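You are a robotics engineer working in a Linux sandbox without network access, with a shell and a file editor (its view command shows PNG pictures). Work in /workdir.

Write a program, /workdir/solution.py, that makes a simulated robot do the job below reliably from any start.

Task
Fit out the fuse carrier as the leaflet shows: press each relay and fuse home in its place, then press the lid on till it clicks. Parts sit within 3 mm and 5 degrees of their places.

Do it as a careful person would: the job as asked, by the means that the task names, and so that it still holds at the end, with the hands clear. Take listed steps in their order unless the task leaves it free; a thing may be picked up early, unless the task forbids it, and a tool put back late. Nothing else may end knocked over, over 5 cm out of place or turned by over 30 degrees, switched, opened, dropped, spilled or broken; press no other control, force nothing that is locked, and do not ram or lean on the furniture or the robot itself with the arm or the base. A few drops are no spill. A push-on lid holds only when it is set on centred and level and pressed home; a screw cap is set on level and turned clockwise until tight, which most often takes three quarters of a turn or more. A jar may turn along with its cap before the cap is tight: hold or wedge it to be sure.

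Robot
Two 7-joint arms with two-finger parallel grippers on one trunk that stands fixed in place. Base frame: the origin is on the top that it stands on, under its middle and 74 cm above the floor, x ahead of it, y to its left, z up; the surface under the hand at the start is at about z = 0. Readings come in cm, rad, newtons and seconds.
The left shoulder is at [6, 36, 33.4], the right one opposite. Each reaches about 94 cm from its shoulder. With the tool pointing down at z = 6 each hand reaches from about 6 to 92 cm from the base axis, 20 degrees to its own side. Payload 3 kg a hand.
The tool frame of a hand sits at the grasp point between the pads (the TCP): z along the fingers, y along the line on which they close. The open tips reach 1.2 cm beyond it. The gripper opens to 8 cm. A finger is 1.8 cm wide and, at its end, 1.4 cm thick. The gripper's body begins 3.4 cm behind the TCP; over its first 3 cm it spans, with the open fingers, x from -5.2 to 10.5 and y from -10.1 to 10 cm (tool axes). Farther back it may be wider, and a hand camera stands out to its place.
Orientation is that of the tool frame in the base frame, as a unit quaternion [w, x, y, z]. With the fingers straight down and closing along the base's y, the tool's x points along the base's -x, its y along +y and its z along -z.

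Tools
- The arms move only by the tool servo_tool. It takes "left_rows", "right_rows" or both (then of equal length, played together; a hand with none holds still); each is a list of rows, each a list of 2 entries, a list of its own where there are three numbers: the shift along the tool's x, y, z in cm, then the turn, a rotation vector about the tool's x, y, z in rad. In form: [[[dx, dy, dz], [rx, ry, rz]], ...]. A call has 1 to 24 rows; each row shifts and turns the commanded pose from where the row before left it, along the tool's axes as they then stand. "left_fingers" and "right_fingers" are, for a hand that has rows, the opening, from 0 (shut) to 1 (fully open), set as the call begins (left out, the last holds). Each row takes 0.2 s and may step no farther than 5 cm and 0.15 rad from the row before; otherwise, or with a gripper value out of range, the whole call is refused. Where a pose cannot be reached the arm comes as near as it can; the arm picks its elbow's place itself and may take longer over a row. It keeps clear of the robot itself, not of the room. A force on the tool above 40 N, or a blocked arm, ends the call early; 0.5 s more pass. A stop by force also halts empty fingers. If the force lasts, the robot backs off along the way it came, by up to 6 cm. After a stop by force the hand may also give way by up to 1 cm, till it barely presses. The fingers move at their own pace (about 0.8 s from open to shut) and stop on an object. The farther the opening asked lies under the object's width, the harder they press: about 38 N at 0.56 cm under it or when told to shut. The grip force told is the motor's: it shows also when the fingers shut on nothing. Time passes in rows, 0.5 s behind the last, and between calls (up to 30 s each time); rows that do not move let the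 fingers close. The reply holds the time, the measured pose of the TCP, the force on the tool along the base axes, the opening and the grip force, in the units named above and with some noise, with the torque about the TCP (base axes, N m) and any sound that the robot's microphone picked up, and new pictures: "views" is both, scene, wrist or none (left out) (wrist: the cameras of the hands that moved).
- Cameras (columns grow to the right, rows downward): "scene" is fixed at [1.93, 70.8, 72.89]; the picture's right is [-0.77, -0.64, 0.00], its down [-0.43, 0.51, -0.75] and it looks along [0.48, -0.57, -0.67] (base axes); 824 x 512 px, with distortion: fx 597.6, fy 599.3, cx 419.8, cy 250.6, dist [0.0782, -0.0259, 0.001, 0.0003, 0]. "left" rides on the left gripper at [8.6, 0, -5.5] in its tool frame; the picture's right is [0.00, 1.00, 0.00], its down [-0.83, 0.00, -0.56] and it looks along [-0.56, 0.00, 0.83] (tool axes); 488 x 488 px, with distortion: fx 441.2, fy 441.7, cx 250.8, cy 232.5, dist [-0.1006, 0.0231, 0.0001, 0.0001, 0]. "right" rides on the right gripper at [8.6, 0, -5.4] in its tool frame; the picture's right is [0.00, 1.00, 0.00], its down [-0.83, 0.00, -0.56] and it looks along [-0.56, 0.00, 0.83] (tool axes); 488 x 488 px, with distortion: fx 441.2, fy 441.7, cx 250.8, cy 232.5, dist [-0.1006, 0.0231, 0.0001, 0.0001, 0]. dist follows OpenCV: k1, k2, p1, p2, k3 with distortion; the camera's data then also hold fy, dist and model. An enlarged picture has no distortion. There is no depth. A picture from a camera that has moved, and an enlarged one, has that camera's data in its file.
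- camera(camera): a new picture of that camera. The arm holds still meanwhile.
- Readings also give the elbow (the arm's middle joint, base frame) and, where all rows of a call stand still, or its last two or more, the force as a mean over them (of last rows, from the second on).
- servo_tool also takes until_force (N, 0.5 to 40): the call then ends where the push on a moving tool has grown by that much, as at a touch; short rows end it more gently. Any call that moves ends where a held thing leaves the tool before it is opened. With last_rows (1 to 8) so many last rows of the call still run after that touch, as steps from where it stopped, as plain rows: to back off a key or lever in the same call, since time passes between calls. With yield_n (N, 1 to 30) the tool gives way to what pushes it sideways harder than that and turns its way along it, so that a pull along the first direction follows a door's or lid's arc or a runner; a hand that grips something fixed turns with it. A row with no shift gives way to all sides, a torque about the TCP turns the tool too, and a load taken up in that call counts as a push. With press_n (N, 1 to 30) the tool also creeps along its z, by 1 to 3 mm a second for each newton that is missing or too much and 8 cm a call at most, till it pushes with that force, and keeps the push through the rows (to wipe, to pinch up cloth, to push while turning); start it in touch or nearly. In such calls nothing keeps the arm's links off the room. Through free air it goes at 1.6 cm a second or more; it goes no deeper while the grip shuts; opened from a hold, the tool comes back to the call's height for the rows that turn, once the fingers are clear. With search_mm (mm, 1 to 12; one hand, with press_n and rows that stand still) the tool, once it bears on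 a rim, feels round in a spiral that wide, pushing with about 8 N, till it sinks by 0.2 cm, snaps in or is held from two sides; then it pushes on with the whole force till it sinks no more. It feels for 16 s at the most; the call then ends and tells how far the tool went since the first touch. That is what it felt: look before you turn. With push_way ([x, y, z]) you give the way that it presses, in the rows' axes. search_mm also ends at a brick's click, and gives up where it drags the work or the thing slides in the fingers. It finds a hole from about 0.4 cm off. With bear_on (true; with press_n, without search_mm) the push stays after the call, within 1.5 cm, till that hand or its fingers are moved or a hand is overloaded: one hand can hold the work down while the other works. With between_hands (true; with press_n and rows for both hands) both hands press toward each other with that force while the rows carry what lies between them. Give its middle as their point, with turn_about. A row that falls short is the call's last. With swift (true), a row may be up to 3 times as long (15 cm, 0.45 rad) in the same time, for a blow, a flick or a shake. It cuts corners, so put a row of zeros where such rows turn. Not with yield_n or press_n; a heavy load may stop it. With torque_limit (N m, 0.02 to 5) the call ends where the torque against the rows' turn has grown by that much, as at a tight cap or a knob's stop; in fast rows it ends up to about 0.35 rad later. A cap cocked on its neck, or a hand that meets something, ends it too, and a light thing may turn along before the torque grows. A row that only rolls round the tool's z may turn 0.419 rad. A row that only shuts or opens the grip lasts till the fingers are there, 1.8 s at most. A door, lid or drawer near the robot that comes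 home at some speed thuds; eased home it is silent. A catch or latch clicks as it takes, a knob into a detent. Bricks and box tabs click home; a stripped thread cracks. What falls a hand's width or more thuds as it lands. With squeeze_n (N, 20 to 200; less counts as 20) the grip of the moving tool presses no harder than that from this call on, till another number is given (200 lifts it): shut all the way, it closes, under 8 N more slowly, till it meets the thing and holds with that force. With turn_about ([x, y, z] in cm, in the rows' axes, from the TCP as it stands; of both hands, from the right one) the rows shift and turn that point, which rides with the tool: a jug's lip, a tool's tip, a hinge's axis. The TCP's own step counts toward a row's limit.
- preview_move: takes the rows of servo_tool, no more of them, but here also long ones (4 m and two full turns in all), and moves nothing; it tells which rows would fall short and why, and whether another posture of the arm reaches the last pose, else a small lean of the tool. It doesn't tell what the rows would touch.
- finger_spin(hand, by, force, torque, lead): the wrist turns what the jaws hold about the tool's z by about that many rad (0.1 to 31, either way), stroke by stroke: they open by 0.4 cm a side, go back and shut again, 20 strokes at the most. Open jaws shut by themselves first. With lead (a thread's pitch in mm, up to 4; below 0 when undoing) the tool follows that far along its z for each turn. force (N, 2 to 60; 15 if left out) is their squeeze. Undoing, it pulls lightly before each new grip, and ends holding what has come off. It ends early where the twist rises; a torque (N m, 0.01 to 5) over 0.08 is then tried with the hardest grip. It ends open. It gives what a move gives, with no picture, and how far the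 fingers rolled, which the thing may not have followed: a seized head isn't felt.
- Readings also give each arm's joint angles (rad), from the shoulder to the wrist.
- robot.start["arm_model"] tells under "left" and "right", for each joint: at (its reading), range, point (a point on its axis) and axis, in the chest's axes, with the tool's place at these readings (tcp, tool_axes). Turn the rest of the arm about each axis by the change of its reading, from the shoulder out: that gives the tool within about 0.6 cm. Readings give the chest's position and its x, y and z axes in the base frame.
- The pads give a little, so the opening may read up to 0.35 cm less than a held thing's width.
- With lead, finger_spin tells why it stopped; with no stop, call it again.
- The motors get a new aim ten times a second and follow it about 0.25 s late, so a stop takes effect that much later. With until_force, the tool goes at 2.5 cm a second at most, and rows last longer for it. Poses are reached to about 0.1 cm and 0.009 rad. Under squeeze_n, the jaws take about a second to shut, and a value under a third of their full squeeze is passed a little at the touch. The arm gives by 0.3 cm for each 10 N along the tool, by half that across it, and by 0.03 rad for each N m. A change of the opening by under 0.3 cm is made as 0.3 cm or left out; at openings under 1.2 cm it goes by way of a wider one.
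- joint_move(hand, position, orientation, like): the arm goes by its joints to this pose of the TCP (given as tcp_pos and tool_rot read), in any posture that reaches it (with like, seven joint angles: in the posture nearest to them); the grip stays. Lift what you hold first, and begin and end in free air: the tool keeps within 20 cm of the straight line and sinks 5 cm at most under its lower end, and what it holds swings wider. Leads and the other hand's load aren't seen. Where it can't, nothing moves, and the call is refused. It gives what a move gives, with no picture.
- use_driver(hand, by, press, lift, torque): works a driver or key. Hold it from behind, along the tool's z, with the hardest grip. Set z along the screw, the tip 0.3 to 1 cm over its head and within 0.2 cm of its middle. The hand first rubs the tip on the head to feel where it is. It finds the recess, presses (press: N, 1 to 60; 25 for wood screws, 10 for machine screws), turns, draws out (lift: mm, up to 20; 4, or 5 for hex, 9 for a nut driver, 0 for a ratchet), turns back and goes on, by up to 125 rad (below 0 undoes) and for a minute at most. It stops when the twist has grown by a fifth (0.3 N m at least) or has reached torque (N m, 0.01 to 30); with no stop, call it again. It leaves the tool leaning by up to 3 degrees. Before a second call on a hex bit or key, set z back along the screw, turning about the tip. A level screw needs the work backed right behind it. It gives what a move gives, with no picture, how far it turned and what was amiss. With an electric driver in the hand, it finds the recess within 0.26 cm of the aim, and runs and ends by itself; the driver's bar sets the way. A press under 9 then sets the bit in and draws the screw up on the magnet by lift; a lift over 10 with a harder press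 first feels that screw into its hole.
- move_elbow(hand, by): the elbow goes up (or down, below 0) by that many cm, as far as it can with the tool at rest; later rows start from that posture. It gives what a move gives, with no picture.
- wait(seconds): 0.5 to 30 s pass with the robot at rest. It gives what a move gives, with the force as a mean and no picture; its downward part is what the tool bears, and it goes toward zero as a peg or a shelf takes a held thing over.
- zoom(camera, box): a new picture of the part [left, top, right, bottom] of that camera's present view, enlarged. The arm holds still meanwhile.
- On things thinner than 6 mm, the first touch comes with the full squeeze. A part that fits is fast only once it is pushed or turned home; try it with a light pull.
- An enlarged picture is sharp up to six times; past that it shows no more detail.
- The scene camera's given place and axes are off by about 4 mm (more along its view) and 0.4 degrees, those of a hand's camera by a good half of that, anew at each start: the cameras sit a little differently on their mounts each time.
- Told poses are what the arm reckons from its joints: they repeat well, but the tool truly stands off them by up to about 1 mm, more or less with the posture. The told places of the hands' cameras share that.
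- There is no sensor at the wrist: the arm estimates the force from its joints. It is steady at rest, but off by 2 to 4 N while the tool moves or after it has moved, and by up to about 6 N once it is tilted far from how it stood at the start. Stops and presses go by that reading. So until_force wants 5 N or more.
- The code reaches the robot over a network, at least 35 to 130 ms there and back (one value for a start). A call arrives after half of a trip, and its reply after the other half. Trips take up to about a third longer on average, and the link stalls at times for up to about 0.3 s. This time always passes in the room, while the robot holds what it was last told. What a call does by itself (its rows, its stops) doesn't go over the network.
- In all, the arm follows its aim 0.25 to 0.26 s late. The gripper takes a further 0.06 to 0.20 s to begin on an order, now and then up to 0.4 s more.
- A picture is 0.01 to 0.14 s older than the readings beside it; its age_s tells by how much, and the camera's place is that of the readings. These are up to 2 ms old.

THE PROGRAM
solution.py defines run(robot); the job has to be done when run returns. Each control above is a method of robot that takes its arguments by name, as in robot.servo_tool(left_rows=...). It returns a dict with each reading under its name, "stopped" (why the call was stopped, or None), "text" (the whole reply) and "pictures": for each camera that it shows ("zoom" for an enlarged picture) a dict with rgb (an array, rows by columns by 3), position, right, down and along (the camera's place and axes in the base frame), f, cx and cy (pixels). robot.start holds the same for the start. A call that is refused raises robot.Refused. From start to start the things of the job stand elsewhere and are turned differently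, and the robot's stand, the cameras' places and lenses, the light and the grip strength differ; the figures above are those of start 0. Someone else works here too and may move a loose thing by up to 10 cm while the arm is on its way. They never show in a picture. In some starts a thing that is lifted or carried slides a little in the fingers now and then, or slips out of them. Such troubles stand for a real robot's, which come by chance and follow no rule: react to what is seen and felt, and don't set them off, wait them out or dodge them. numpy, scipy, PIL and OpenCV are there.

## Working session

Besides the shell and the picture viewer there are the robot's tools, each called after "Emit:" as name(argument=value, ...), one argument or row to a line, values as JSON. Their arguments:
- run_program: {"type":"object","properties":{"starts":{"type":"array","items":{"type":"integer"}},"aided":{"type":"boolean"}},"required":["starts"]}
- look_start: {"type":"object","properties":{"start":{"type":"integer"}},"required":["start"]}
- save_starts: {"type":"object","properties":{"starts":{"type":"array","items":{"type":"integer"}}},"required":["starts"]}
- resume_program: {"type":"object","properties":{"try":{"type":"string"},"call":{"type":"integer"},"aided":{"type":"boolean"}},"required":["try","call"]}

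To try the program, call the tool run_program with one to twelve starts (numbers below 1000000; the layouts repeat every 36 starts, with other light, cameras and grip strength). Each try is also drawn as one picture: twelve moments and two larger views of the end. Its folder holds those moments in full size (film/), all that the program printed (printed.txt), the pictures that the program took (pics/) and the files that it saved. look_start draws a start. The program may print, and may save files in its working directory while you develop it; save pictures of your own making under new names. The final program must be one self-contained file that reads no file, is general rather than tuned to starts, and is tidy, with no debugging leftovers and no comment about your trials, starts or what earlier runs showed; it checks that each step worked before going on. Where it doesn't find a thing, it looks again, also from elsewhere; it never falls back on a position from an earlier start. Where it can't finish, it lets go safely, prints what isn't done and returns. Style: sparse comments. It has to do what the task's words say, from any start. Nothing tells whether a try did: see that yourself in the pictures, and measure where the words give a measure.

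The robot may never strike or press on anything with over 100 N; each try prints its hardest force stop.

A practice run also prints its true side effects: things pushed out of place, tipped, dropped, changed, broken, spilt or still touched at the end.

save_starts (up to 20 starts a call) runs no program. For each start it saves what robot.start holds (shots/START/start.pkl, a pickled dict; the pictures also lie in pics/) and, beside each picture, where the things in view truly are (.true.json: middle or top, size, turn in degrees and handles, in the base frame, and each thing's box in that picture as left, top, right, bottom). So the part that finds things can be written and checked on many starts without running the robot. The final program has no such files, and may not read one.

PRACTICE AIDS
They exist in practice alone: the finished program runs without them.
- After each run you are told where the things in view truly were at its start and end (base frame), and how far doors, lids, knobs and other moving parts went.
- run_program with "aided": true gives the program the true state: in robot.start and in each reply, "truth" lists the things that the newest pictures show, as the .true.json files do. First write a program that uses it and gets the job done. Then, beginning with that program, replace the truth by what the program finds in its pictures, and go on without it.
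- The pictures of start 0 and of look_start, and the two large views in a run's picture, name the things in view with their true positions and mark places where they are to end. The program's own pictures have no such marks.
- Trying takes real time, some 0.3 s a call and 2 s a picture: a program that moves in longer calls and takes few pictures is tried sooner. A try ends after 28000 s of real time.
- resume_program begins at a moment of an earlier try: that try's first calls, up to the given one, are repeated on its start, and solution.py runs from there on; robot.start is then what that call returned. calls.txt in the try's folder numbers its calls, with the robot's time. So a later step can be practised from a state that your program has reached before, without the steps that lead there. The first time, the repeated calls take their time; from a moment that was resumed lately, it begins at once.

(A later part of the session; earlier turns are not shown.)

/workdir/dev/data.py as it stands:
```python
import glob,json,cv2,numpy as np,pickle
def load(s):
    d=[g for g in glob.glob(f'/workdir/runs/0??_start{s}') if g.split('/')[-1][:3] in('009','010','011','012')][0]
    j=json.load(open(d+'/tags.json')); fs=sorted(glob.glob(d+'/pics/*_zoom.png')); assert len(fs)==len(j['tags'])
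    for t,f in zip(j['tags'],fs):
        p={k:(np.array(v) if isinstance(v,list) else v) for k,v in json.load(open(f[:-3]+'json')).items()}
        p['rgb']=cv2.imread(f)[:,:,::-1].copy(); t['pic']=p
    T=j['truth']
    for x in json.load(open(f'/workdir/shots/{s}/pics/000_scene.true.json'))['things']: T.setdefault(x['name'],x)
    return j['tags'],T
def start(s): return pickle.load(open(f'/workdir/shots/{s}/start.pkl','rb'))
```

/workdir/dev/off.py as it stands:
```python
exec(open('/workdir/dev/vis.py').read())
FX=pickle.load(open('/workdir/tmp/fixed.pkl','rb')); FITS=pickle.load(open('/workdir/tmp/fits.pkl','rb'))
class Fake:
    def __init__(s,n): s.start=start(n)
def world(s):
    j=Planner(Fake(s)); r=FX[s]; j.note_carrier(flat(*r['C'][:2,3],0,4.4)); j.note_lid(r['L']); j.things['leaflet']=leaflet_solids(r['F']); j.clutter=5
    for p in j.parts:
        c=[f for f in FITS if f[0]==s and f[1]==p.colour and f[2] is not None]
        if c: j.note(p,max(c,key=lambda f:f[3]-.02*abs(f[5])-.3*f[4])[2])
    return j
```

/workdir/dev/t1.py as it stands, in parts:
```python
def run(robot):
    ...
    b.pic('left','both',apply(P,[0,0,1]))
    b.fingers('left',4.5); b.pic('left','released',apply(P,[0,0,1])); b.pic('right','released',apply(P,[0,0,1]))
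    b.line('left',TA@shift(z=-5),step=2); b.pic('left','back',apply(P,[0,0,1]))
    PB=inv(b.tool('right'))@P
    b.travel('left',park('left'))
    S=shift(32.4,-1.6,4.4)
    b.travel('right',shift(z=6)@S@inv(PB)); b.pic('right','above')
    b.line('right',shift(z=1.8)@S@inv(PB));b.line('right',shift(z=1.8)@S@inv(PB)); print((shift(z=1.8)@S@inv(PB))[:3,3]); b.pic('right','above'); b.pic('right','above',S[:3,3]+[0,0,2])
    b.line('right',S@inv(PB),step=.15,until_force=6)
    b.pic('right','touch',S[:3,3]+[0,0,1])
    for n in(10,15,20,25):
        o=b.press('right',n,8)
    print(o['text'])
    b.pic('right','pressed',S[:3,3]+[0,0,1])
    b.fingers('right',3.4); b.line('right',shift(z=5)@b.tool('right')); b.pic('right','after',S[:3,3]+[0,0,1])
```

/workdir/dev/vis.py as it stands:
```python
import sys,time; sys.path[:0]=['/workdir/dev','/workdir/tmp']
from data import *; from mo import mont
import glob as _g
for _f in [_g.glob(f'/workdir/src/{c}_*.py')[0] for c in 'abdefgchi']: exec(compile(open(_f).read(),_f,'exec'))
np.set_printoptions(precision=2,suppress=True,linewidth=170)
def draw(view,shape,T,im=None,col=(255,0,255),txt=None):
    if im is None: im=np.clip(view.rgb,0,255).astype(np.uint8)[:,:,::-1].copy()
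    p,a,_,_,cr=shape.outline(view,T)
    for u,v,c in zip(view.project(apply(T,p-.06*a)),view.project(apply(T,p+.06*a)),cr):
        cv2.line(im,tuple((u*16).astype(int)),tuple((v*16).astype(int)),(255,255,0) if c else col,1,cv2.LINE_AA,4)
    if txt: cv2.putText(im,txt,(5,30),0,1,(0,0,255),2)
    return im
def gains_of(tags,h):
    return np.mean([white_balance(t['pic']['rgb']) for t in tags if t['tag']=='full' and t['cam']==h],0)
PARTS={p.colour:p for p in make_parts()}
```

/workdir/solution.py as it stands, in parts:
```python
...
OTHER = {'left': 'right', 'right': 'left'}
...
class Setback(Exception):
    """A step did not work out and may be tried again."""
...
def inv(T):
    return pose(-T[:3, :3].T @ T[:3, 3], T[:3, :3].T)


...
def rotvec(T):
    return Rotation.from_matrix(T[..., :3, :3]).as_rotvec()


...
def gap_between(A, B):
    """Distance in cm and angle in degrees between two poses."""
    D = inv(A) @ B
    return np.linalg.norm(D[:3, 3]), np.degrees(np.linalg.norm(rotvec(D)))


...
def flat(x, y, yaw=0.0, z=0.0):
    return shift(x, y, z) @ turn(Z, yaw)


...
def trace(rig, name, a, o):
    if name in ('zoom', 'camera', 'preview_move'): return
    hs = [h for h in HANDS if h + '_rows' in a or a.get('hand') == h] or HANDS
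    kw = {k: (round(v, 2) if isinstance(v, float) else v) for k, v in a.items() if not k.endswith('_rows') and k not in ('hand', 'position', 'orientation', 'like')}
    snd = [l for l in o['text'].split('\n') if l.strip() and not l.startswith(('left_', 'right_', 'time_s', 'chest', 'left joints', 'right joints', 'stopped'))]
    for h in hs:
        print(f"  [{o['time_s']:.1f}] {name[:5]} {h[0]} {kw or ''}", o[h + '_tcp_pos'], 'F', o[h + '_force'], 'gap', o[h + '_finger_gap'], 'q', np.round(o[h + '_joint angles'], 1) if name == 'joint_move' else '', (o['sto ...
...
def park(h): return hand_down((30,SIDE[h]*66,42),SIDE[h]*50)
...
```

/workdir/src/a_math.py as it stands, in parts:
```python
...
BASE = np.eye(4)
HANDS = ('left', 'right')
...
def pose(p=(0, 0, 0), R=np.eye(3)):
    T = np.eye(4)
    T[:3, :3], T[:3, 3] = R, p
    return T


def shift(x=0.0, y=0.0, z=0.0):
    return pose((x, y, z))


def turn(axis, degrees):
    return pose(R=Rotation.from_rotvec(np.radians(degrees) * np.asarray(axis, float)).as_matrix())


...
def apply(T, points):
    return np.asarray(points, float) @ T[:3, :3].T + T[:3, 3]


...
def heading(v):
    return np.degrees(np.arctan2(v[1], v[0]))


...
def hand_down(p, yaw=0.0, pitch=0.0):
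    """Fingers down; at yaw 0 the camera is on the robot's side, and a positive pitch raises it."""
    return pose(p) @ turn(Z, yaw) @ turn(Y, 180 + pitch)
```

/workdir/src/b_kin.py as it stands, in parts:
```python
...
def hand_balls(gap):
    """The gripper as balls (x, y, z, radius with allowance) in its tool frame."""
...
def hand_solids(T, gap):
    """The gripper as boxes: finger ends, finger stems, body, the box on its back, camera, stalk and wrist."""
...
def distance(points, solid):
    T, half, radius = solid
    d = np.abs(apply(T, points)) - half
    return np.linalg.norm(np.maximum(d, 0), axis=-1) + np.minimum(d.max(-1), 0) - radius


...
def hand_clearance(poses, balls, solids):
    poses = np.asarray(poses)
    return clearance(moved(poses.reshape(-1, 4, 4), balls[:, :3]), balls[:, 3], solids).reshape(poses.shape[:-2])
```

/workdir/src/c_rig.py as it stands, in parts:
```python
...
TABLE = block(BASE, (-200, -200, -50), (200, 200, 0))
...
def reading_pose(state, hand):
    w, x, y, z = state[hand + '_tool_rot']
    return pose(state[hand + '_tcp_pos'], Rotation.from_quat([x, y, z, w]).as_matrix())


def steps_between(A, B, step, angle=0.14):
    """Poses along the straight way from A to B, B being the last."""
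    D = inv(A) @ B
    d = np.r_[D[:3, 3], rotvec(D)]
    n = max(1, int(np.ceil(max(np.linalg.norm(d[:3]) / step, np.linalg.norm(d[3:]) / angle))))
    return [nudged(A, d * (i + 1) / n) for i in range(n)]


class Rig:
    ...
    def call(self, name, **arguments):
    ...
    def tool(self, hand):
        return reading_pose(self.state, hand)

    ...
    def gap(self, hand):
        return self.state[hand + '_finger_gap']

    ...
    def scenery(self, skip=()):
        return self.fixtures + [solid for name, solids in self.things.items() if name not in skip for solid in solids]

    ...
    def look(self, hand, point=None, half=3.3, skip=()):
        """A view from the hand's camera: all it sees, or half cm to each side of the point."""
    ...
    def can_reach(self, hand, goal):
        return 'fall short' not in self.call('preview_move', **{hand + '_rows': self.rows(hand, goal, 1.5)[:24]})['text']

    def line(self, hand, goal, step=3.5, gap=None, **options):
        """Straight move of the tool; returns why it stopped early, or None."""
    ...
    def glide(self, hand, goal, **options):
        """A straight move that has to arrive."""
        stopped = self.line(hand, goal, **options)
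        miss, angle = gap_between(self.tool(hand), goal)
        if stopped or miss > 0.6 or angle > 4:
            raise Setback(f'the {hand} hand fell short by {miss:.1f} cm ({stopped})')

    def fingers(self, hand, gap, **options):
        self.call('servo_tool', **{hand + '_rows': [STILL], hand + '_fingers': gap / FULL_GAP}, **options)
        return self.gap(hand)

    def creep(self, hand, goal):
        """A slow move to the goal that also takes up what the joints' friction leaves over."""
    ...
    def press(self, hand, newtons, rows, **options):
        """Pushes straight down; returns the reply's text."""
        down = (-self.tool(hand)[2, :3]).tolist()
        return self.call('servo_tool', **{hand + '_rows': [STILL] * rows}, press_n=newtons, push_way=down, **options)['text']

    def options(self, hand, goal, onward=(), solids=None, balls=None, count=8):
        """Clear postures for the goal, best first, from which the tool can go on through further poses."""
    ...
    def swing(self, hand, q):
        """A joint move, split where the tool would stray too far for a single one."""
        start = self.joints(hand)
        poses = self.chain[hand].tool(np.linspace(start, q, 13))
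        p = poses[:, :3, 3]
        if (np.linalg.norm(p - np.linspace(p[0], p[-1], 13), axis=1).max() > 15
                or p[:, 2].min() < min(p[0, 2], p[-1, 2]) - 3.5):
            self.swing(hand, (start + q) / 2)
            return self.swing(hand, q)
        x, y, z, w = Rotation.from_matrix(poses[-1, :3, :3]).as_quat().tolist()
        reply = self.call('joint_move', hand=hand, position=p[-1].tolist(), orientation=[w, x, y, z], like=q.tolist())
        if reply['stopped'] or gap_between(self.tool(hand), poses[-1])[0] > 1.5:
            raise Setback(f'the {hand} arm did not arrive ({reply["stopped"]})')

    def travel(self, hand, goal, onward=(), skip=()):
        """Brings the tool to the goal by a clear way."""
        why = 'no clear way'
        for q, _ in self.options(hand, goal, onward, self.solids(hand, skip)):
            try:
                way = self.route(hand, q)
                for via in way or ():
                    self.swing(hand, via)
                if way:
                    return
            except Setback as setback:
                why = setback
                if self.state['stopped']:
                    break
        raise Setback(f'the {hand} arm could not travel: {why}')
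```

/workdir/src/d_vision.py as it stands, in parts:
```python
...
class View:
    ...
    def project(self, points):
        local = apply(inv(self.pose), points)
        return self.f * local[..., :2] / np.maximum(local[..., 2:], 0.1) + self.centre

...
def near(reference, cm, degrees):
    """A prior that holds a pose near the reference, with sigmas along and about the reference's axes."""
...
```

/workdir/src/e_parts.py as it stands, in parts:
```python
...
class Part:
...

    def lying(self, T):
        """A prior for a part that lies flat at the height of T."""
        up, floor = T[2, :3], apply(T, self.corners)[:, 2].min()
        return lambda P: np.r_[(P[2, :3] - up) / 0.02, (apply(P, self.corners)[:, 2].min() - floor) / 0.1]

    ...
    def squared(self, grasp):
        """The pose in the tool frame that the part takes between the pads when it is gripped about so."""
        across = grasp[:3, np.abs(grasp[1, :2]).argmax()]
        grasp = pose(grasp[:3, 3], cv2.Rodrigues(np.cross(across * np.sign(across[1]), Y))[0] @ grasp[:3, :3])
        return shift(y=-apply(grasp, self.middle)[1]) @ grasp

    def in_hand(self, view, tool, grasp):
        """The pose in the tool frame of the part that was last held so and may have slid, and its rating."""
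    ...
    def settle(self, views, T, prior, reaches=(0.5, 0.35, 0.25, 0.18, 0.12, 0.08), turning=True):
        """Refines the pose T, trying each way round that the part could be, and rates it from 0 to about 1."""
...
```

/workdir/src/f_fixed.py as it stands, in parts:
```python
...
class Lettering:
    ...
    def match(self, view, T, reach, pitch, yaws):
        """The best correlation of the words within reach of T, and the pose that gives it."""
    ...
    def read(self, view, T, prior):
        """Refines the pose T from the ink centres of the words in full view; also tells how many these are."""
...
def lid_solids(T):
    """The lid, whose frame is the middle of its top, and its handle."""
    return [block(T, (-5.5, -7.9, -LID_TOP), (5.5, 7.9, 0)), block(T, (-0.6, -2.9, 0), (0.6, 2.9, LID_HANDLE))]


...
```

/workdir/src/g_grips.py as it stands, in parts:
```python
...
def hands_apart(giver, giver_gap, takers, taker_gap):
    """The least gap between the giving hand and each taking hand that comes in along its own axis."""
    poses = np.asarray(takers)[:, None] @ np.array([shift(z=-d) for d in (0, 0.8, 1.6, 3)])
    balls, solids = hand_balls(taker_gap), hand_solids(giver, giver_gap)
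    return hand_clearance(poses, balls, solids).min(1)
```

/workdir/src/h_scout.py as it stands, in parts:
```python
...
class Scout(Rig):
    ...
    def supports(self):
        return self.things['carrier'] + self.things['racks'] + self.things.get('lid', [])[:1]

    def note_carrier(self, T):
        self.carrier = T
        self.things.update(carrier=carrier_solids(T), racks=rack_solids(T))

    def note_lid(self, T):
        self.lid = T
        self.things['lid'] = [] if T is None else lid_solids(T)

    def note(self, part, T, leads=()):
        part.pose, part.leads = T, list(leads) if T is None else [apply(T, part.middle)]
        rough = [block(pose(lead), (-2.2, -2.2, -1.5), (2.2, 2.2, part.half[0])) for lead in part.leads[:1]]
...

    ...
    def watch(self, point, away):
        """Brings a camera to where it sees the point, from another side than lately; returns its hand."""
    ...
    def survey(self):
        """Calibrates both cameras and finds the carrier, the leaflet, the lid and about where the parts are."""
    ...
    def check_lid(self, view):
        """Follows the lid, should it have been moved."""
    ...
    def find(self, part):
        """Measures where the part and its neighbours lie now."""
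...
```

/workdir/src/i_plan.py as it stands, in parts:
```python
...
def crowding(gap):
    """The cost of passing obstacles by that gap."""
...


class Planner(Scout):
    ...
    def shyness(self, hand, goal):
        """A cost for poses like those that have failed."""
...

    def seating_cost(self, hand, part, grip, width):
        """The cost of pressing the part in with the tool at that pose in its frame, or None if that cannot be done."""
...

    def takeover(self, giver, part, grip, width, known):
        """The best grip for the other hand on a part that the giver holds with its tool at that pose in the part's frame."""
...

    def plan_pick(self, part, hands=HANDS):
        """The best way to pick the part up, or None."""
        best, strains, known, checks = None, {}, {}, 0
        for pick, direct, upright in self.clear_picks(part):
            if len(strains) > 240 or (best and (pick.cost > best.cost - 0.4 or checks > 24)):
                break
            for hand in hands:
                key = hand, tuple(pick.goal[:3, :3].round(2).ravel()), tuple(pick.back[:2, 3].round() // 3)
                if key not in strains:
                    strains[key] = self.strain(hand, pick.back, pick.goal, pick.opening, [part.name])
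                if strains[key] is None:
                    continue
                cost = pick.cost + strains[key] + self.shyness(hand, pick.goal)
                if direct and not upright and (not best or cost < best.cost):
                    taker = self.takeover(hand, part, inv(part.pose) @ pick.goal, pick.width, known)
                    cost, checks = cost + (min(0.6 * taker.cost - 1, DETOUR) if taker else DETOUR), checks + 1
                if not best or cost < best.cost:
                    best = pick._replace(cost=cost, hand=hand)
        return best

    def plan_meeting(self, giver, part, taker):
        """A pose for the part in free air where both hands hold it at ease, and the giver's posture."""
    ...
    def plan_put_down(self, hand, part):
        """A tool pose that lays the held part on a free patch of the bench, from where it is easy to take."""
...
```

View /workdir/tmp/a.png

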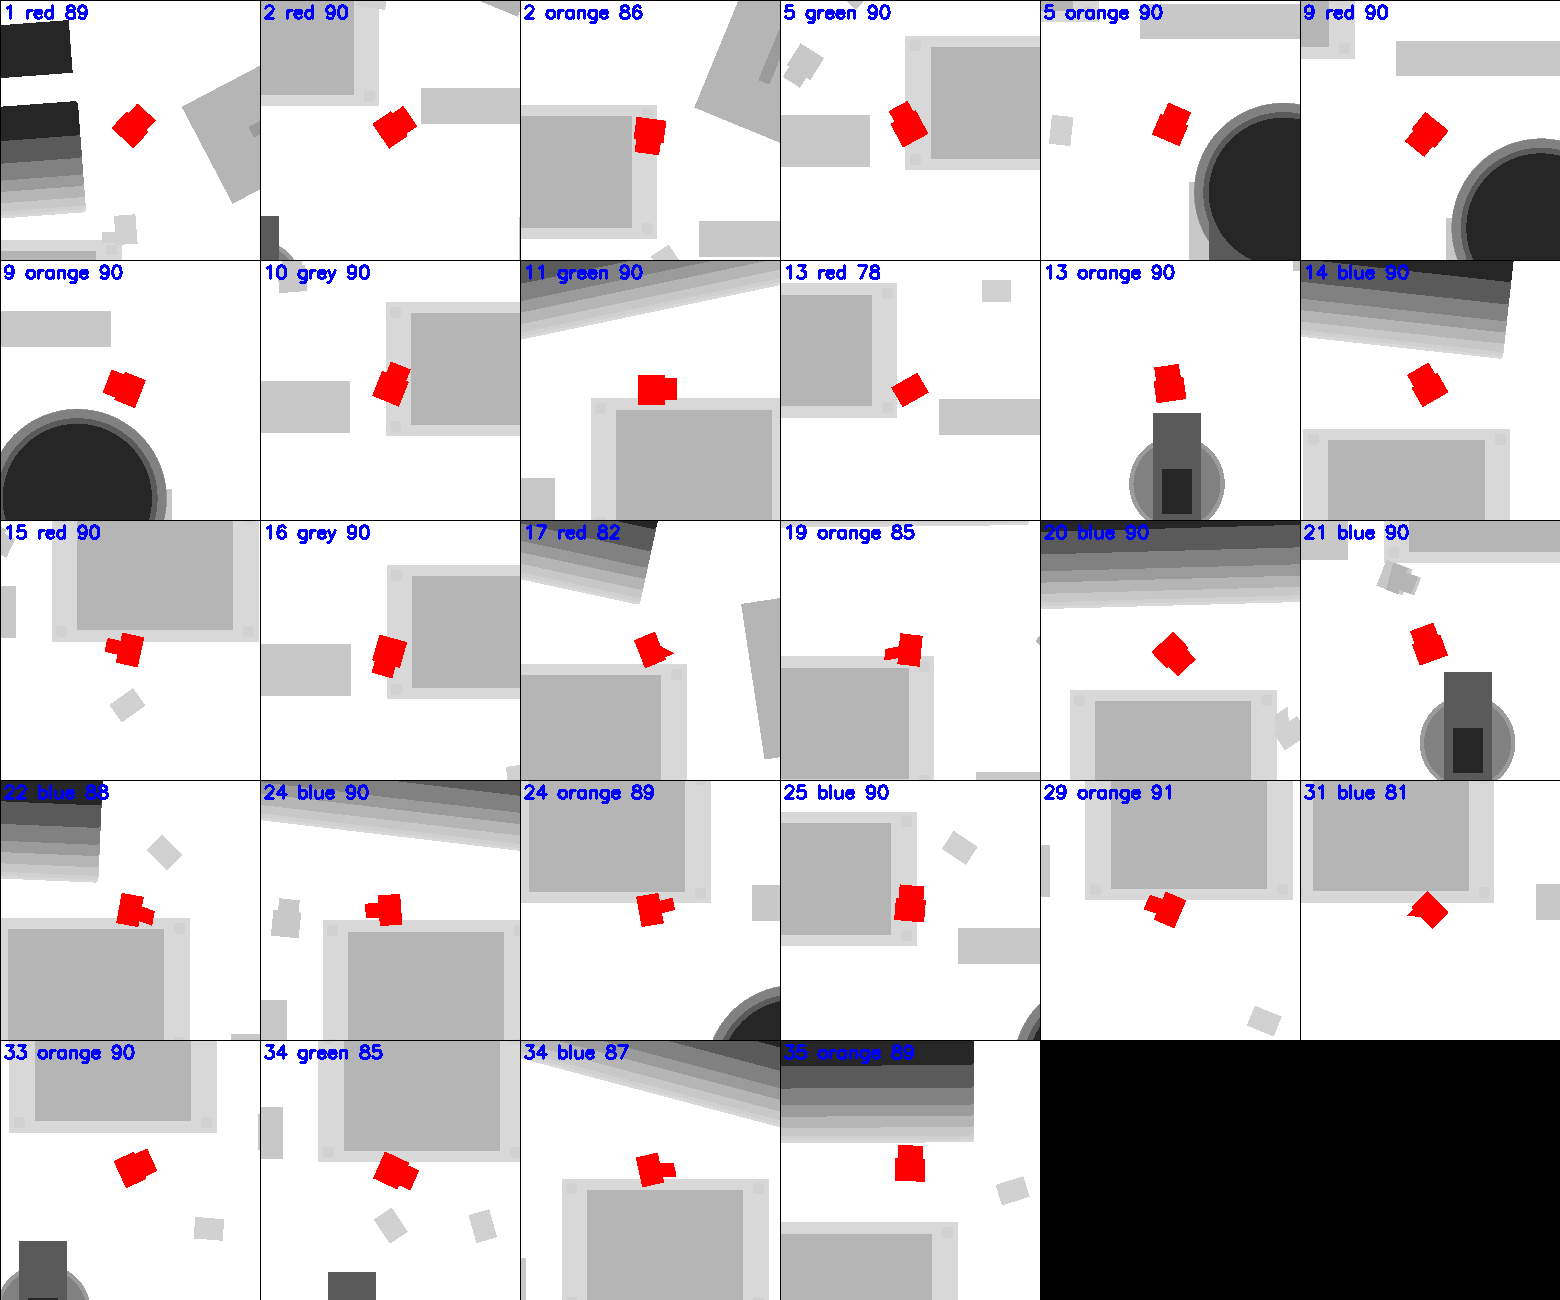

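```bash
cd /workdir && cat >> src/i_plan.py <<'E'

    def plan_drag(self, part):
        """The hand, its pose with shut fingers on the part, and the shift that frees the part; or None."""
        T, solids = part.pose, [solid for solid in self.scenery([part.name])[1:] if distance(part.leads[0], solid) < 40]
        up = min((s * way for way in np.eye(3) for s in (1, -1)), key=lambda way: -T[2, :3] @ way)
        thick = np.abs(up) @ [*part.half, part.height / 2]
        top = apply(T, part.middle + thick * up)
        level = pose(top * [1, 1, 0] + thick * Z, cv2.Rodrigues(np.cross(T[:3, :3] @ up, Z))[0] @ T[:3, :3]) @ pose(-part.middle)
        yaw = heading(level[:3, 2] if abs(up[2]) < 0.5 else level[:3, 0])
        retakes = np.array([hand_down((*top[:2], 1.65), yaw + side, pitch) for side in (0, 180) for pitch in (-15, 0, 25)])
        room, moves = min(part.room(T, solids), 0.5) - 0.12, []
        for angle in range(0, 360, 15):
            way = turn(Z, angle)[:3, 0]
            for length in np.arange(0.5, 12.1, 0.5):
                if part.room(pose(way * length) @ T, solids) < room:
                    break
                gap = (hand_clearance(pose(way * length) @ retakes, hand_balls(4.5), solids) - [0, 0.1, 0.3, 0.1, 0.1, 0.3]).max()
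                if length % 1.5 == 0 and length > 2 and gap > 0.4:
                    moves.append((0.2 * length + 2 * crowding(0.5 * gap) - 0.3 * min(part.room(pose(way) @ T, solids), 1), way * length))
        angles = np.array(list(itertools.product(range(0, 360, 15), (0, -15, 15, 30, 45), (0, -15, 15))))
        poses = np.array([hand_down(top, yaw, pitch) @ turn(X, lean) @ shift(-0.8 * np.sign(pitch) * -1, -np.sign(lean), -1.21)
                          for yaw, pitch, lean in angles])
        choices = []
        for cost, move in sorted(moves, key=lambda move: move[0])[:12]:
            path = np.array([shift(z=7), shift(z=3), pose(0.5 * move), BASE, pose(move + (thick * 2 - top[2]) * Z), pose(move + 7 * Z)])
            gaps = hand_clearance(path[:, None] @ poses, hand_balls(0), solids).min(0)
            gaps = np.minimum(gaps, hand_clearance(path[4] @ poses, hand_balls(0)[64:], [TABLE]))
            choices += [(cost + crowding(gap) + np.abs(angle[1:]) @ [0.03, 0.1], goal, move)
                        for gap, angle, goal in zip(gaps, angles, poses) if gap > 0.2]
        best = np.inf, None
        for cost, goal, move in sorted(choices, key=lambda choice: choice[0])[:200]:
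            for hand in HANDS if cost < best[0] - 0.3 else ():
                onward = steps_between(shift(z=7) @ goal, goal, 3) + steps_between(goal, pose(move) @ goal, 3)
                for _, strain in itertools.islice(self.options(hand, shift(z=7) @ goal, onward, solids, hand_balls(0), count=4), 1):
                    best = min(best, (cost + strain + self.shyness(hand, goal), (hand, goal, move)), key=lambda choice: choice[0])
        return best[1]
E
python - <<'E'
exec(open('/workdir/dev/vis.py').read())
for p,l in ((15,0),(-15,0),(0,15),(0,-15)):
    T=hand_down((0,0,0),0,p)@turn(X,l); b=hand_balls(0)[:64,:3]; z=apply(T,b)[:,2]; print(p,l,b[z<z.min()+1e-6].mean(0))
E
```

```text
15 0 [-0.9   0.    1.21]
-15 0 [0.9  0.   1.21]
0 15 [0.   1.4  1.21]
0 -15 [ 0.   -1.4   1.21]
```

```bash
cd /workdir && sed -i 's/shift(-0.8 \* np.sign(pitch) \* -1, -np.sign(lean), -1.21)/shift(0.8 * np.sign(pitch), -1.2 * np.sign(lean), -1.21)/' src/i_plan.py && cat > src/j_job.py <<'E'


# ---------------------------------------------------------------- the job

TIP = 1.21
LID_GRIP = 1.55


class Job(Planner):
    """Picks, hands over and presses in each part, then closes the lid."""

    def __init__(self, robot):
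        super().__init__(robot)
        self.exits = {}
        self.width = 0.0
        self.closed = False

    # ------------------------------------------------------------ holding

    def hold(self, hand, grasp, points):
        """Notes that the hand holds a thing at that pose in its tool frame, whose outline the points give."""
        self.holder, self.grasp = hand, grasp
        self.load = {other: np.zeros((0, 4)) for other in HANDS}
        if hand:
            self.load[hand] = np.c_[apply(grasp, points), np.full(len(points), 0.3)]

    def let_go(self, gap):
        hand = self.holder
        self.hold(None, None, ())
        self.fingers(hand, gap)

    def held_pose(self):
        return self.tool(self.holder) @ self.grasp

    def check_grip(self, name, width):
        """Notices when the thing has left the fingers."""
        if self.gap(self.holder) < 0.45 * width:
            self.hold(None, None, ())
            raise Setback(f'the {name} has slipped out')

    def measure_held(self, part):
        """Looks how the part sits between the fingers."""
        hand = self.holder
        self.call('wait', seconds=0.5)
        part.leads = [self.held_pose()[:3, 3] * [1, 1, 0] + Z]
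        self.check_grip(part.name, self.width)
        view = self.look(hand, apply(self.held_pose(), 0.5 * part.middle), 3.0)
        grasp, rating = part.in_hand(view, self.tool(hand), self.grasp)
        report('held', self, part, view, self.tool(hand) @ grasp, rating)  #DBG
        if rating > 0.3:
            self.hold(hand, grasp, part.corners)
        return rating > 0.3

    def back_out(self):
        """Takes any hand that is down among things back the way it came."""
        for hand, way in list(self.exits.items()):
            del self.exits[hand]
            self.line(hand, pose(way(self.tool(hand)[:3, 3]), self.tool(hand)[:3, :3]))

    def go_down(self, hand, goal, **options):
        """A guarded straight move in among things; remembers the way out."""
        start = self.tool(hand)[:3, 3]
        self.exits.setdefault(hand, lambda here: start)
        if not self.can_reach(hand, goal):
            self.failures.append((hand, goal))
            raise Setback(f'the {hand} arm cannot get there')
        return self.line(hand, goal, step=1.5, **{'until_force': 10, **options})

    def rise(self, hand, height):
        """Makes straight up to that height the way out."""
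        self.exits[hand] = lambda here: np.r_[here[:2], max(height, here[2])]

    # ------------------------------------------------------------ loose parts

    def pick_up(self, part):
        """Takes the loose part, or drags it into the open where it cannot be taken."""
        self.find(part)
        pick = self.plan_pick(part)
        if pick is None or pick.cost > 8:
            drag = self.plan_drag(part)
            if drag:
                return self.drag(part, *drag)
        for _ in range(3):
            if pick is None:
                raise Setback(f'the {part.name} cannot be reached')
            hand = pick.hand
            self.park(OTHER[hand])
            self.fingers(hand, pick.opening)
            self.approach(hand, pick.back, pick.goal, [part.name])
            self.look_again(hand, part)
            pick = self.plan_pick(part, [hand]) or self.plan_pick(part)
            if pick and pick.hand == hand and np.less(gap_between(self.tool(hand), pick.back), (3.5, 25)).all():
                break
        else:
            raise Setback(f'found no steady grip on the {part.name}')
        self.glide(hand, pick.back, gap=pick.opening)
        self.go_down(hand, pick.goal)
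        self.failures.append((hand, pick.goal))
        if gap_between(self.tool(hand), pick.goal)[0] > 0.35:
            raise Setback(f'the fingers met something on the way to the {part.name}')
        grasp = part.squared(inv(self.tool(hand)) @ part.pose)
        self.width = pick.width
        if abs(self.fingers(hand, 0) - pick.width + 0.1) > 0.3:
            self.fingers(hand, pick.opening)
            raise Setback(f'the fingers did not close squarely on the {part.name}')
        self.hold(hand, grasp, part.corners)
        self.note(part, None, part.leads)
        self.things[part.name] = []
        self.back_out()

    def approach(self, hand, above, goal, skip=()):
        try:
            self.travel(hand, above, steps_between(above, goal, 3), skip)
        except Setback:
            self.failures.append((hand, goal))
            raise

    def look_again(self, hand, part):
        """Measures the part once more from close by, together with the earlier view."""
        view = self.look(hand, part.leads[0], 3.3, skip=[part.name])
        before = part.pose
        if part.shape.score(view, before[None])[1][0] < 2.5:
            return
        T, rating = part.settle([view], before, near(before, 0.4, 5))
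        report('again', self, part, view, T, rating)  #DBG
        if rating < FOUND - 0.1 or gap_between(before @ pose(part.middle), T @ pose(part.middle))[0] > 0.8:
            raise Setback(f'the {part.name} is not where it was')
        if part.room(T, self.supports()) > 0.6 and abs(apply(T, part.corners)[:, 2].min()) < 0.5:
            T, rating = part.settle([view], T, part.lying(part.levelled(T)), turning=False)
        else:
            both = part.settle([view, part.view], T, near(T, 0.5, 15))[0]
            T, rating = part.settle([view], both, near(both, 0.3, 2), turning=False)
        report('again2', self, part, view, T, rating)  #DBG
        self.note(part, T)

    def drag(self, part, hand, goal, move):
        """Slides the part along the bench under the shut fingertips."""
        self.park(OTHER[hand])
        self.fingers(hand, 0)
        self.approach(hand, shift(z=7) @ goal, goal, [part.name])
        before = part.leads[0]
        self.look_again(hand, part)
        goal = pose(part.leads[0] - before) @ goal
        self.rise(hand, goal[2, 3] + 7)
        self.glide(hand, shift(z=7) @ goal)
        self.failures.append((hand, goal))
        self.go_down(hand, shift(z=0.5) @ goal)
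        self.press(hand, 7, 4)
        if abs(self.tool(hand)[2, 3] - goal[2, 3]) > 0.7:
            raise Setback(f'the fingers did not land on the {part.name}')
        down = (-self.tool(hand)[2, :3]).tolist()
        if self.can_reach(hand, pose(move) @ self.tool(hand)):
            self.line(hand, pose(move) @ self.tool(hand), step=0.5, press_n=7, push_way=down)
        self.note(part, None, [part.leads[0] + move])
        self.back_out()

    def put_down(self, part):
        """Lays the held part on a free patch of the bench."""
        hand = self.holder
        goal = self.plan_put_down(hand, part)
        if goal is None:
            raise Setback(f'found no room to lay the {part.name} down')
        self.park(OTHER[hand])
        self.approach(hand, shift(z=7) @ goal, goal)
        self.check_grip(part.name, self.width)
        self.go_down(hand, goal, until_force=7)
        self.note(part, None, [apply(self.held_pose(), part.middle)])
        self.let_go(self.gap(hand) + 1.5)
        self.back_out()

    # ------------------------------------------------------------ from hand to hand

    def hand_over(self, part, taker):
        """The other hand takes the part from above its top."""
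        giver, hand = self.holder, OTHER[self.holder]
        meeting, posture = self.plan_meeting(giver, part, taker)
        if meeting is None:
            return self.put_down(part)
        self.failures.append((giver, meeting @ inv(self.grasp)))
        self.travel(giver, meeting @ inv(self.grasp), like=posture)
        if not self.measure_held(part):
            return self.put_down(part)
        self.fingers(hand, taker.opening)
        goal = self.held_pose() @ taker.pose
        self.approach(hand, goal @ shift(z=-7), goal)
        self.call('wait', seconds=0.5)
        self.check_grip(part.name, self.width)
        view = self.look(hand, apply(self.held_pose(), part.middle), 3.0)
        T, rating = part.settle([view], self.held_pose(), near(self.held_pose(), 0.2, 2), (0.4, 0.3, 0.2, 0.12, 0.08, 0.06))
        report('offer', self, part, view, T, rating)  #DBG
        way = min(part.turns, key=lambda way: gap_between(T @ way, self.held_pose())[1])
        goal = T @ way @ taker.pose
        if rating < 0.3 or hands_apart(self.tool(giver), self.width, [goal], taker.opening)[0] < 0.05:
            raise Setback(f'the {hand} hand cannot take the {part.name} as it is held')
        self.glide(hand, goal @ shift(z=-6))
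        self.go_down(hand, goal)
        if gap_between(self.tool(hand), goal)[0] > 0.35:
            raise Setback(f'the {hand} hand met something on the way to the {part.name}')
        if abs(self.fingers(hand, 0) - taker.width + 0.1) > 0.3:
            self.fingers(hand, taker.opening)
            raise Setback(f'the {hand} hand did not get hold of the {part.name}')
        del self.exits[hand]
        self.failures.pop()
        self.let_go(self.width + 1.4)
        self.hold(hand, part.squared(inv(self.tool(hand)) @ T), part.corners)
        self.width = taker.width
        away = (self.tool(giver) @ shift(z=-7))[:3, 3]
        self.exits[giver] = lambda here: away
        self.back_out()

    # ------------------------------------------------------------ into the carrier

    def read_carrier(self, hand):
        """Measures the carrier anew with this hand's camera; returns the view."""
        view = self.look(hand, skip=['carrier'])
        if self.holder == hand:
            view.screens += self.held.solids(self.held_pose())
        T = CARRIER_WORDS.match(view, self.carrier, 0.6, 0.06, (0,))[1]
        T, count = CARRIER_WORDS.read(view, T, near(self.carrier, (0.3, 0.3, 0.12), (0.25, 0.25, 0.6)))
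        print('   carrier', hand, count, T[:3, 3], np.degrees(rotvec(T)))  #DBG
        if count >= 2 and gap_between(T, self.carrier)[0] < 0.8:
            self.note_carrier(T)
        return view

    def insert(self, part):
        """Sets the held part into its socket, presses it in and lets go."""
        hand = self.holder
        self.park(OTHER[hand])
        goal = self.carrier @ part.seat @ inv(self.grasp)
        self.approach(hand, shift(z=4.8) @ goal, goal)
        if not self.measure_held(part):
            raise Setback(f'the {part.name} cannot be made out in the hand')
        self.read_carrier(hand)
        if self.seating_cost(hand, part, inv(self.grasp), self.width) is None:
            raise Setback(f'the {part.name} has slid in the fingers')
        seat = self.carrier @ part.seat
        goal = seat @ inv(self.grasp)
        self.rise(hand, goal[2, 3] + 4.8)
        self.glide(hand, shift(z=4.3) @ goal)
        if not self.can_reach(hand, goal):
            self.failures.append((hand, goal))
            raise Setback(f'the {hand} arm cannot reach the socket')
        self.creep(hand, shift(z=part.pins + 0.3) @ goal)
        self.press(hand, 8, 8)
        if self.held_pose()[2, 3] - seat[2, 3] > 0.75:
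            self.press(hand, 10, 4, search_mm=5)
        self.check_grip(part.name, self.width)
        if not -0.3 < self.held_pose()[2, 3] - seat[2, 3] < 0.75:
            raise Setback(f'the {part.name} did not find its socket')
        self.press(hand, 28, 6)
        self.let_go(self.gap(hand) + 0.4)
        self.note(part, seat)
        self.press_home(hand, part)

    def press_home(self, hand, part):
        """Presses on the part's top with shut fingers, and checks by feel and by sight that it is home."""
        seat = self.carrier @ part.seat
        top = hand_down(apply(seat, (0, 0, part.height + TIP)), heading(-self.tool(hand)[:3, 0]))
        self.rise(hand, top[2, 3] + 5)
        self.line(hand, pose(np.r_[self.tool(hand)[:2, 3], top[2, 3] + 1.2], self.tool(hand)[:3, :3]))
        self.fingers(hand, 0)
        if hand_clearance(top, hand_balls(0)[64:], self.scenery()) < 0.3:
            top = pose(top[:3, 3], self.tool(hand)[:3, :3])
            top[2, 3] -= hand_clearance(top, hand_balls(0)[:64], part.solids(seat))
        self.glide(hand, shift(z=0.8) @ top)
        self.press(hand, 28, 8)
        if self.tool(hand)[2, 3] - top[2, 3] > 0.22:
            self.line(hand, shift(z=-1.3) @ self.tool(hand), step=0.15, until_force=36)
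            self.press(hand, 20, 4)
        proud = self.tool(hand)[2, 3] - top[2, 3]
        print('   proud', round(proud, 2))  #DBG
        self.back_out()
        part.seated = abs(proud) < 0.25 and self.looks_seated(hand, part)
        if not part.seated:
            raise Setback(f'the {part.name} is not home')

    def looks_seated(self, hand, part):
        seat = self.carrier @ part.seat
        view = self.look(hand, apply(seat, part.middle), 3.0, skip=[part.name])
        T, rating = part.settle([view], seat, near(seat, (0.3, 0.3, 0.1), 3))
        report('seated', self, part, view, T, rating)  #DBG
        cm, degrees = gap_between(T, seat)
        return rating > 0.3 and cm < 0.4 and degrees < 8

    def fit(self, part):
        """Works on the part till it is home."""
        self.failures, self.held, misses = [], part, 0
        for _ in range(30):
            try:
                self.back_out()
                if part.seated:
                    return
                if self.holder is None:
                    self.pick_up(part)
                    misses = 0
                elif misses > 2 or not self.measure_held(part):
                    self.put_down(part)
                elif self.seating_cost(self.holder, part, inv(self.grasp), self.width) is not None:
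                    self.insert(part)
                else:
                    taker = self.takeover(self.holder, part, inv(self.grasp), self.width, {})
                    self.hand_over(part, taker) if taker else self.put_down(part)
            except Setback as setback:
                print(f'Trying again: {setback}')
                misses += 1
        if not part.seated:
            raise Setback(f'the {part.name} could not be fitted')

    # ------------------------------------------------------------ the lid

    def find_lid(self):
        """Measures where the lid lies now."""
        self.sights, places = [], [np.array([x, y, LID_TOP]) for x, y in SEARCH]
        last = self.carrier[:3, 3] if self.lid is None else self.lid[:3, 3]
        places = [last] + sorted(places, key=lambda place: np.linalg.norm(place - last))
        for tries in range(len(places) + 4):
            close = self.lid is not None and tries % 3 < 2
            hand = self.watch(self.lid[:3, 3], 30) if close else self.watch(places.pop(0) if places else last, 48)
            if hand:
                view = self.look(hand, skip=['lid'])
                self.check_lid(view)
                if self.lid is not None and self.read_lid(view):
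                    return
        raise Setback('the lid was not found')

    def read_lid(self, view):
        T = LID_WORDS.match(view, self.lid, 1.0, 0.08, np.arange(-3, 3.1))[1]
        view.screens += lid_solids(T)[1:]
        T, count = LID_WORDS.read(view, T, near(self.lid, (1, 1, 0.15), (0.4, 0.4, 4)))
        print('   lid', count, T[:3, 3], np.degrees(rotvec(T)))  #DBG
        if count >= 4:
            self.note_lid(T)
        return count >= 4

    def plan_lid(self):
        """The hand, its pose in the lid's frame, and the lid's pose on the carrier."""
        best = np.inf, None
        for hand, side, way, pitch in itertools.product(HANDS, (90, 270), (0, 180), (0, -15, 15, 30)):
            grip = hand_down((0, 0, LID_GRIP + 0.015 * abs(pitch)), side, pitch)
            home = self.carrier @ flat(0, 0, way, LID_TOP - LID_SKIRT)
            cost = 0.06 * abs(pitch)
            for goal in (self.lid @ grip, home @ grip):
                gap = hand_clearance(np.array([shift(z=z) @ goal for z in (0, 3, 7)]), hand_balls(3), self.scenery(['lid'])).min()
                strain = self.strain(hand, shift(z=7) @ goal, goal, 3, ['lid']) if gap > 0.5 else None
                cost += np.inf if strain is None else strain + crowding(0.5 * gap) + self.shyness(hand, goal)
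            best = min(best, (cost, (hand, grip, home)), key=lambda choice: choice[0])
        if best[1] is None:
            raise Setback('the lid cannot be reached')
        return best[1]

    def check_parts(self, hand, above):
        """Looks from above whether all parts are still home, and measures the carrier with this arm."""
        self.park(OTHER[hand])
        self.fingers(hand, 0)
        self.travel(hand, above)
        self.call('wait', seconds=0.5)
        view = self.read_carrier(hand)
        view.screens = view.screens[:4]
        for part in self.parts:
            score, area = part.shape.score(view, (self.carrier @ part.seat @ shift(z=0.01))[None])
            print('   still', part.name, score, area)  #DBG

    def take_lid(self):
        """Lifts the lid by its handle; returns where it belongs."""
        self.find_lid()
        hand, grip, home = self.plan_lid()
        before = self.carrier
        self.check_parts(hand, shift(z=9) @ home @ grip)
        home = self.carrier @ inv(before) @ home
        self.fingers(hand, 3)
        self.approach(hand, shift(z=8) @ self.lid @ grip, self.lid @ grip, ['lid'])
        self.call('wait', seconds=0.5)
        if not self.read_lid(self.look(hand, skip=['lid'])):
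            raise Setback('the lid is not where it was')
        goal = self.lid @ grip
        self.glide(hand, shift(z=7) @ goal)
        self.go_down(hand, goal)
        self.width = 1.2
        if gap_between(self.tool(hand), goal)[0] > 0.35 or abs(self.fingers(hand, 0) - 1.15) > 0.3:
            self.fingers(hand, 3)
            self.failures.append((hand, goal))
            raise Setback('the fingers missed the handle of the lid')
        outline = [(x, y, z) for x in (-5.5, 0, 5.5) for y in np.linspace(-7.9, 7.9, 5) for z in (-LID_TOP, -2, 0)]
        self.hold(hand, inv(self.tool(hand)) @ self.lid, outline)
        self.things['lid'] = []
        self.back_out()
        return home

    def measure_lid(self):
        """Looks how the lid hangs in the fingers."""
        hand = self.holder
        self.call('wait', seconds=0.5)
        self.check_grip('lid', self.width)
        view, T = self.look(hand), self.held_pose()
        view.screens = hand_solids(self.tool(hand), self.gap(hand))[:4]
        T = LID_WORDS.match(view, T, 1.0, 0.06, (0,))[1]
        T, count = LID_WORDS.read(view, T, near(self.held_pose(), (0.1, 0.5, 0.2), (3, 0.7, 0.7)))
        print('   lid held', count, (inv(self.held_pose()) @ T)[:3, 3], np.degrees(rotvec(inv(self.held_pose()) @ T)))  #DBG
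        if count >= 2:
            self.grasp = inv(self.tool(hand)) @ T

    def press_lid(self, home):
        """Sets the held lid on the carrier and presses till it clicks."""
        hand = self.holder
        goal = home @ inv(self.grasp)
        self.approach(hand, shift(z=6.5) @ goal, goal)
        self.measure_lid()
        goal = home @ inv(self.grasp)
        self.rise(hand, goal[2, 3] + 6.5)
        self.creep(hand, shift(z=5) @ goal)
        self.go_down(hand, shift(z=LID_SKIRT + 0.3) @ goal)
        self.creep(hand, shift(z=LID_SKIRT + 0.3) @ goal)
        heard = self.press(hand, 8, 8)
        if self.tool(hand)[2, 3] - goal[2, 3] > 0.6:
            heard += self.press(hand, 10, 4, search_mm=6)
        if self.tool(hand)[2, 3] - goal[2, 3] > 0.6:
            raise Setback('the lid did not go down over the carrier')
        heard += self.press(hand, 30, 8)
        if 'snap' not in heard:
            raise Setback('the lid did not click')
        self.closed = True
        self.let_go(3)
        self.note_lid(home)

    def close(self):
        """Works on the lid till it has clicked."""
        self.failures, home = [], None
        for _ in range(12):
            try:
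                self.back_out()
                if self.closed:
                    return
                if self.holder is None:
                    home = self.take_lid()
                self.press_lid(home)
            except Setback as setback:
                print(f'Trying again: {setback}')
        if not self.closed:
            raise Setback('the lid could not be closed')

    def finish(self):
        """Leaves both hands empty and clear."""
        for hand in HANDS:
            try:
                self.back_out()
                self.park(hand)
            except Setback as setback:
                print(setback)


def run(robot):
    job = Job(robot)
    try:
        job.survey()
        for part in job.parts:
            job.fit(part)
        job.close()
    except Setback as setback:
        print(f'Giving up: {setback}')
    job.finish()
    undone = [part.name for part in job.parts if not part.seated] + ([] if job.closed else ['lid'])
    print('Not fitted: ' + ', '.join(undone) if undone else 'All parts are home and the lid has clicked shut.')
E
python - <<'E'
def sub(f,a,b):
    s=open(f).read(); assert s.count(a)==1,(f,a,s.count(a)); open(f,'w').write(s.replace(a,b))
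sub('/workdir/src/c_rig.py','''    def travel(self, hand, goal, onward=(), skip=()):
        """Brings the tool to the goal by a clear way."""
        why = 'no clear way'
        for q, _ in self.options(hand, goal, onward, self.solids(hand, skip)):''','''    def travel(self, hand, goal, onward=(), skip=(), like=None):
        """Brings the tool to the goal by a clear way, in the given posture or the best one."""
        why = 'no clear way'
        for q, _ in self.options(hand, goal, onward, self.solids(hand, skip)) if like is None else [(like, 0)]:''')
sub('/workdir/src/e_parts.py','''    def lying(self, T):''','''    def levelled(self, T):
        """The pose T turned onto the nearest face and set on the bench."""
        up = T[:3, np.abs(T[2, :3]).argmax()]
        T = pose(apply(T, self.middle), cv2.Rodrigues(np.cross(up * np.sign(up[2]), Z))[0] @ T[:3, :3]) @ pose(-self.middle)
        return shift(z=-apply(T, self.corners)[:, 2].min()) @ T

    def lying(self, T):''')
sub('/workdir/src/i_plan.py','''        level = pose(top * [1, 1, 0] + thick * Z, cv2.Rodrigues(np.cross(T[:3, :3] @ up, Z))[0] @ T[:3, :3]) @ pose(-part.middle)
        yaw = heading(level[:3, 2] if abs(up[2]) < 0.5 else level[:3, 0])
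''','''        yaw = heading(part.levelled(T)[:3, 2 if abs(up[2]) < 0.5 else 0])
''')
E
cat > dev/dbg.py <<'E'

import pickle, os, time
np.set_printoptions(precision=2, suppress=True, linewidth=170)
PICS = []
TRUTH = {}
def trace(rig, name, a, o):
    for t in o.get('truth') or []: TRUTH[t['name']] = t
    if name == 'preview_move' and 'fall short' in o['text']: print('   PV', o['text'][:300])
    if name in ('zoom', 'camera', 'preview_move', 'wait'): return
    hs = [h for h in HANDS if h + '_rows' in a or a.get('hand') == h] or HANDS
    kw = {k.split('_')[0] if 'fing' not in k else 'f': (round(float(v), 2)) for k, v in a.items() if not k.endswith('_rows') and k not in ('hand', 'position', 'orientation', 'like', 'push_way')}
    snd = [l for l in o['text'].split('\n') if l.strip() and not l.startswith(('left_', 'right_', 'time_s', 'chest', 'left joints', 'right joints', 'stopped'))]
    for h in hs:
        print(f"  [{o['time_s']:.0f}] {name[:2]} {h[0]} {kw or ''}", o[h + '_tcp_pos'], 'F', o[h + '_force'], 'g', o[h + '_finger_gap'], (o['stopped'] or '')[:90], '|'.join(snd)[:300])
def seen(rig, hand, picture, view):
    view.n = len(PICS); PICS.append(None)
    view.meta = dict(hand=hand, tool=rig.tool(hand), gap=rig.gap(hand), mount=rig.mount[hand], gains=np.mean(rig.tints[hand] or [1.0], 0), screens=view.screens, pic={k: v for k, v in picture.items() if k != 'rgb'})
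    cv2.imwrite(f'v{view.n:03d}.png', picture['rgb'][:, :, ::-1]); pickle.dump(view.meta, open(f'v{view.n:03d}.pkl', 'wb'))
def report(tag, job, part, view, T, rating):
    im = np.clip(view.rgb, 0, 255).astype(np.uint8)[:, :, ::-1].copy()
    p, a, _, _, cr = part.shape.outline(view, T)
    for u, v, c in zip(view.project(apply(T, p - .06 * a)), view.project(apply(T, p + .06 * a)), cr):
        cv2.line(im, tuple((u * 16).astype(int)), tuple((v * 16).astype(int)), (255, 255, 0) if c else (255, 0, 255), 1, cv2.LINE_AA, 4)
    cv2.putText(im, f'{view.n} {tag} {rating:.2f}', (5, 34), 0, 1.2, (0, 0, 255), 3)
    cv2.imwrite(f'r{view.n:03d}_{tag}.jpg', im)
    pickle.dump(dict(tag=tag, colour=part.colour, T=T, rating=rating, grasp=job.grasp, pose=part.pose), open(f'r{view.n:03d}_{tag}.pkl', 'wb'))
    c = apply(T, [0, 0, (part.height - part.pins) / 2]); tr = [t for n, t in TRUTH.items() if n.startswith(part.colour)]
    s = f"   #{view.n} {tag} {part.colour} r{rating:.2f} {c} tilt {np.degrees(np.arccos(T[2, 2])):.0f}"
    if tr: s += f" | err {c - tr[0]['centre']} tilt {tr[0]['tilt']}"
    if job.holder and tag == 'held':
        D = inv(job.grasp) @ inv(job.tool(job.holder)) @ T; s += f" | slid {D[:3, 3]} {np.degrees(rotvec(D))}"
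    print(s)
def _wrap(cls, name):
    f = getattr(cls, name)
    def g(self, *a, **k):
        t = time.process_time()
        if not name.startswith('plan'): print(f'== {name}', *[x.name for x in a if hasattr(x, 'name')])
        r = f(self, *a, **k)
        if name == 'plan_pick': print(f'   plan_pick {time.process_time() - t:.1f}s', r and (r.hand, round(r.cost, 1), r.goal[:3, 3], round(np.degrees(np.arccos(-r.goal[2, 2]))), round(r.opening, 1)))
        elif name.startswith('plan'): print(f'   {name} {time.process_time() - t:.1f}s', r[2] if name == 'plan_drag' and r else '')
        return r
    setattr(cls, name, g)
for _n in 'survey find pick_up drag put_down hand_over insert press_home take_lid press_lid plan_pick plan_drag plan_meeting plan_put_down'.split(): _wrap(Job, _n)
E
cat > mk.sh <<'E'
#!/bin/sh
# ./mk.sh        debug build;  ./mk.sh final;  ./mk.sh tN  (debug build + dev/tN.py)
cd /workdir
F="src/a_*.py src/b_*.py src/d_*.py src/e_*.py src/f_*.py src/g_*.py src/c_*.py src/h_*.py src/i_*.py src/j_*.py"
if [ "$1" = final ]; then cat $F | grep -v '#DBG$' > solution.py
elif [ -n "$1" ]; then cat $F dev/dbg.py dev/$1.py > solution.py
else cat $F dev/dbg.py > solution.py; fi
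python -m py_compile solution.py && wc -l solution.py
E
sed -i "s/'abdefgchi'/'abdefgchij'/" dev/vis.py; sed -i 's/j=Planner(/j=Job(/' dev/off.py
cat > tmp/g4.py <<'E'
exec(open('dev/off.py').read())
for l in open('tmp/g2.txt'):
    if 'NONE' not in l: continue
    s,col=l.split()[:2]; s=int(s); j=world(s)
    for p in j.parts:
        if p.colour==col: break
        j.note(p,j.carrier@p.seat)
    t=time.time(); d=j.plan_drag(p); t=time.time()-t
    if d is None: print(s,col,'none',round(t,1)); continue
    j.note(p,p.levelled(pose(d[2])@p.pose)); k=j.plan_pick(p)
    print(s,col,d[0],'tilt',np.degrees(np.arccos(-d[1][2,2])).round(),d[2],round(t,1),k and round(k.cost,1))
E
./mk.sh; python tmp/g4.py
```

```text
1944 solution.py
1 red none 2.6
2 red left tilt 0.0 [-6.5  -3.75  0.  ] 4.7 4.7
2 orange none 1.9
5 green right tilt 0.0 [11.59  3.11  0.  ] 1.2 3.7
5 orange left tilt 45.0 [2.33 8.69 0.  ] 3.8 2.9
9 red left tilt 15.0 [-2.33  8.69  0.  ] 4.0 2.6
9 orange right tilt 47.0 [ -0.  -10.5   0. ] 3.5 6.6
10 grey right tilt 0.0 [-9.09  5.25  0.  ] 2.7 1.1
11 green none 0.5
13 red left tilt nan [ 4.5  -7.79  0.  ] 4.3 3.2
13 orange none 3.3
14 blue none 0.3
15 red right tilt 0.0 [-6.   10.39  0.  ] 4.7 2.8
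16 grey right tilt 0.0 [8.49 8.49 0.  ] 1.3 1.4
17 red none 0.5
19 orange left tilt 0.0 [ 3.9  -2.25  0.  ] 1.5 5.2
20 blue none 0.4
21 blue right tilt 47.0 [0. 6. 0.] 4.0 2.8
22 blue left tilt 15.0 [  2.72 -10.14   0.  ] 2.8 2.6
24 blue left tilt 30.0 [ 0.  10.5  0. ] 1.7 3.0
24 orange left tilt 15.0 [-10.39   6.     0.  ] 5.7 4.6
25 blue left tilt 0.0 [  3.11 -11.59   0.  ] 2.8 4.7
29 orange right tilt 15.0 [-10.14   2.72   0.  ] 5.9 2.6
31 blue left tilt 0.0 [-7.24 -1.94  0.  ] 4.3 2.6
33 orange left tilt 15.0 [-6.5  -3.75  0.  ] 5.6 3.3
34 green left tilt 0.0 [-6.   10.39  0.  ] 2.3 4.0
34 blue left tilt 30.0 [ 3.11 11.59  0.  ] 0.8 5.2
35 orange right tilt 15.0 [-0.  -4.5  0. ] 2.1 5.0/workdir/tmp/g4.py:11: RuntimeWarning: invalid value encountered in arccos
  print(s,col,d[0],'tilt',np.degrees(np.arccos(-d[1][2,2])).round(),d[2],round(t,1),k and round(k.cost,1))
```

```bash
cd /workdir && wc -l src/* dev/dbg.py
```

```text
    83 src/a_math.py
   148 src/b_kin.py
   238 src/c_rig.py
   253 src/d_vision.py
   194 src/e_parts.py
   129 src/f_fixed.py
    56 src/g_grips.py
   158 src/h_scout.py
   180 src/i_plan.py
   462 src/j_job.py
    43 dev/dbg.py
  1944 total
```

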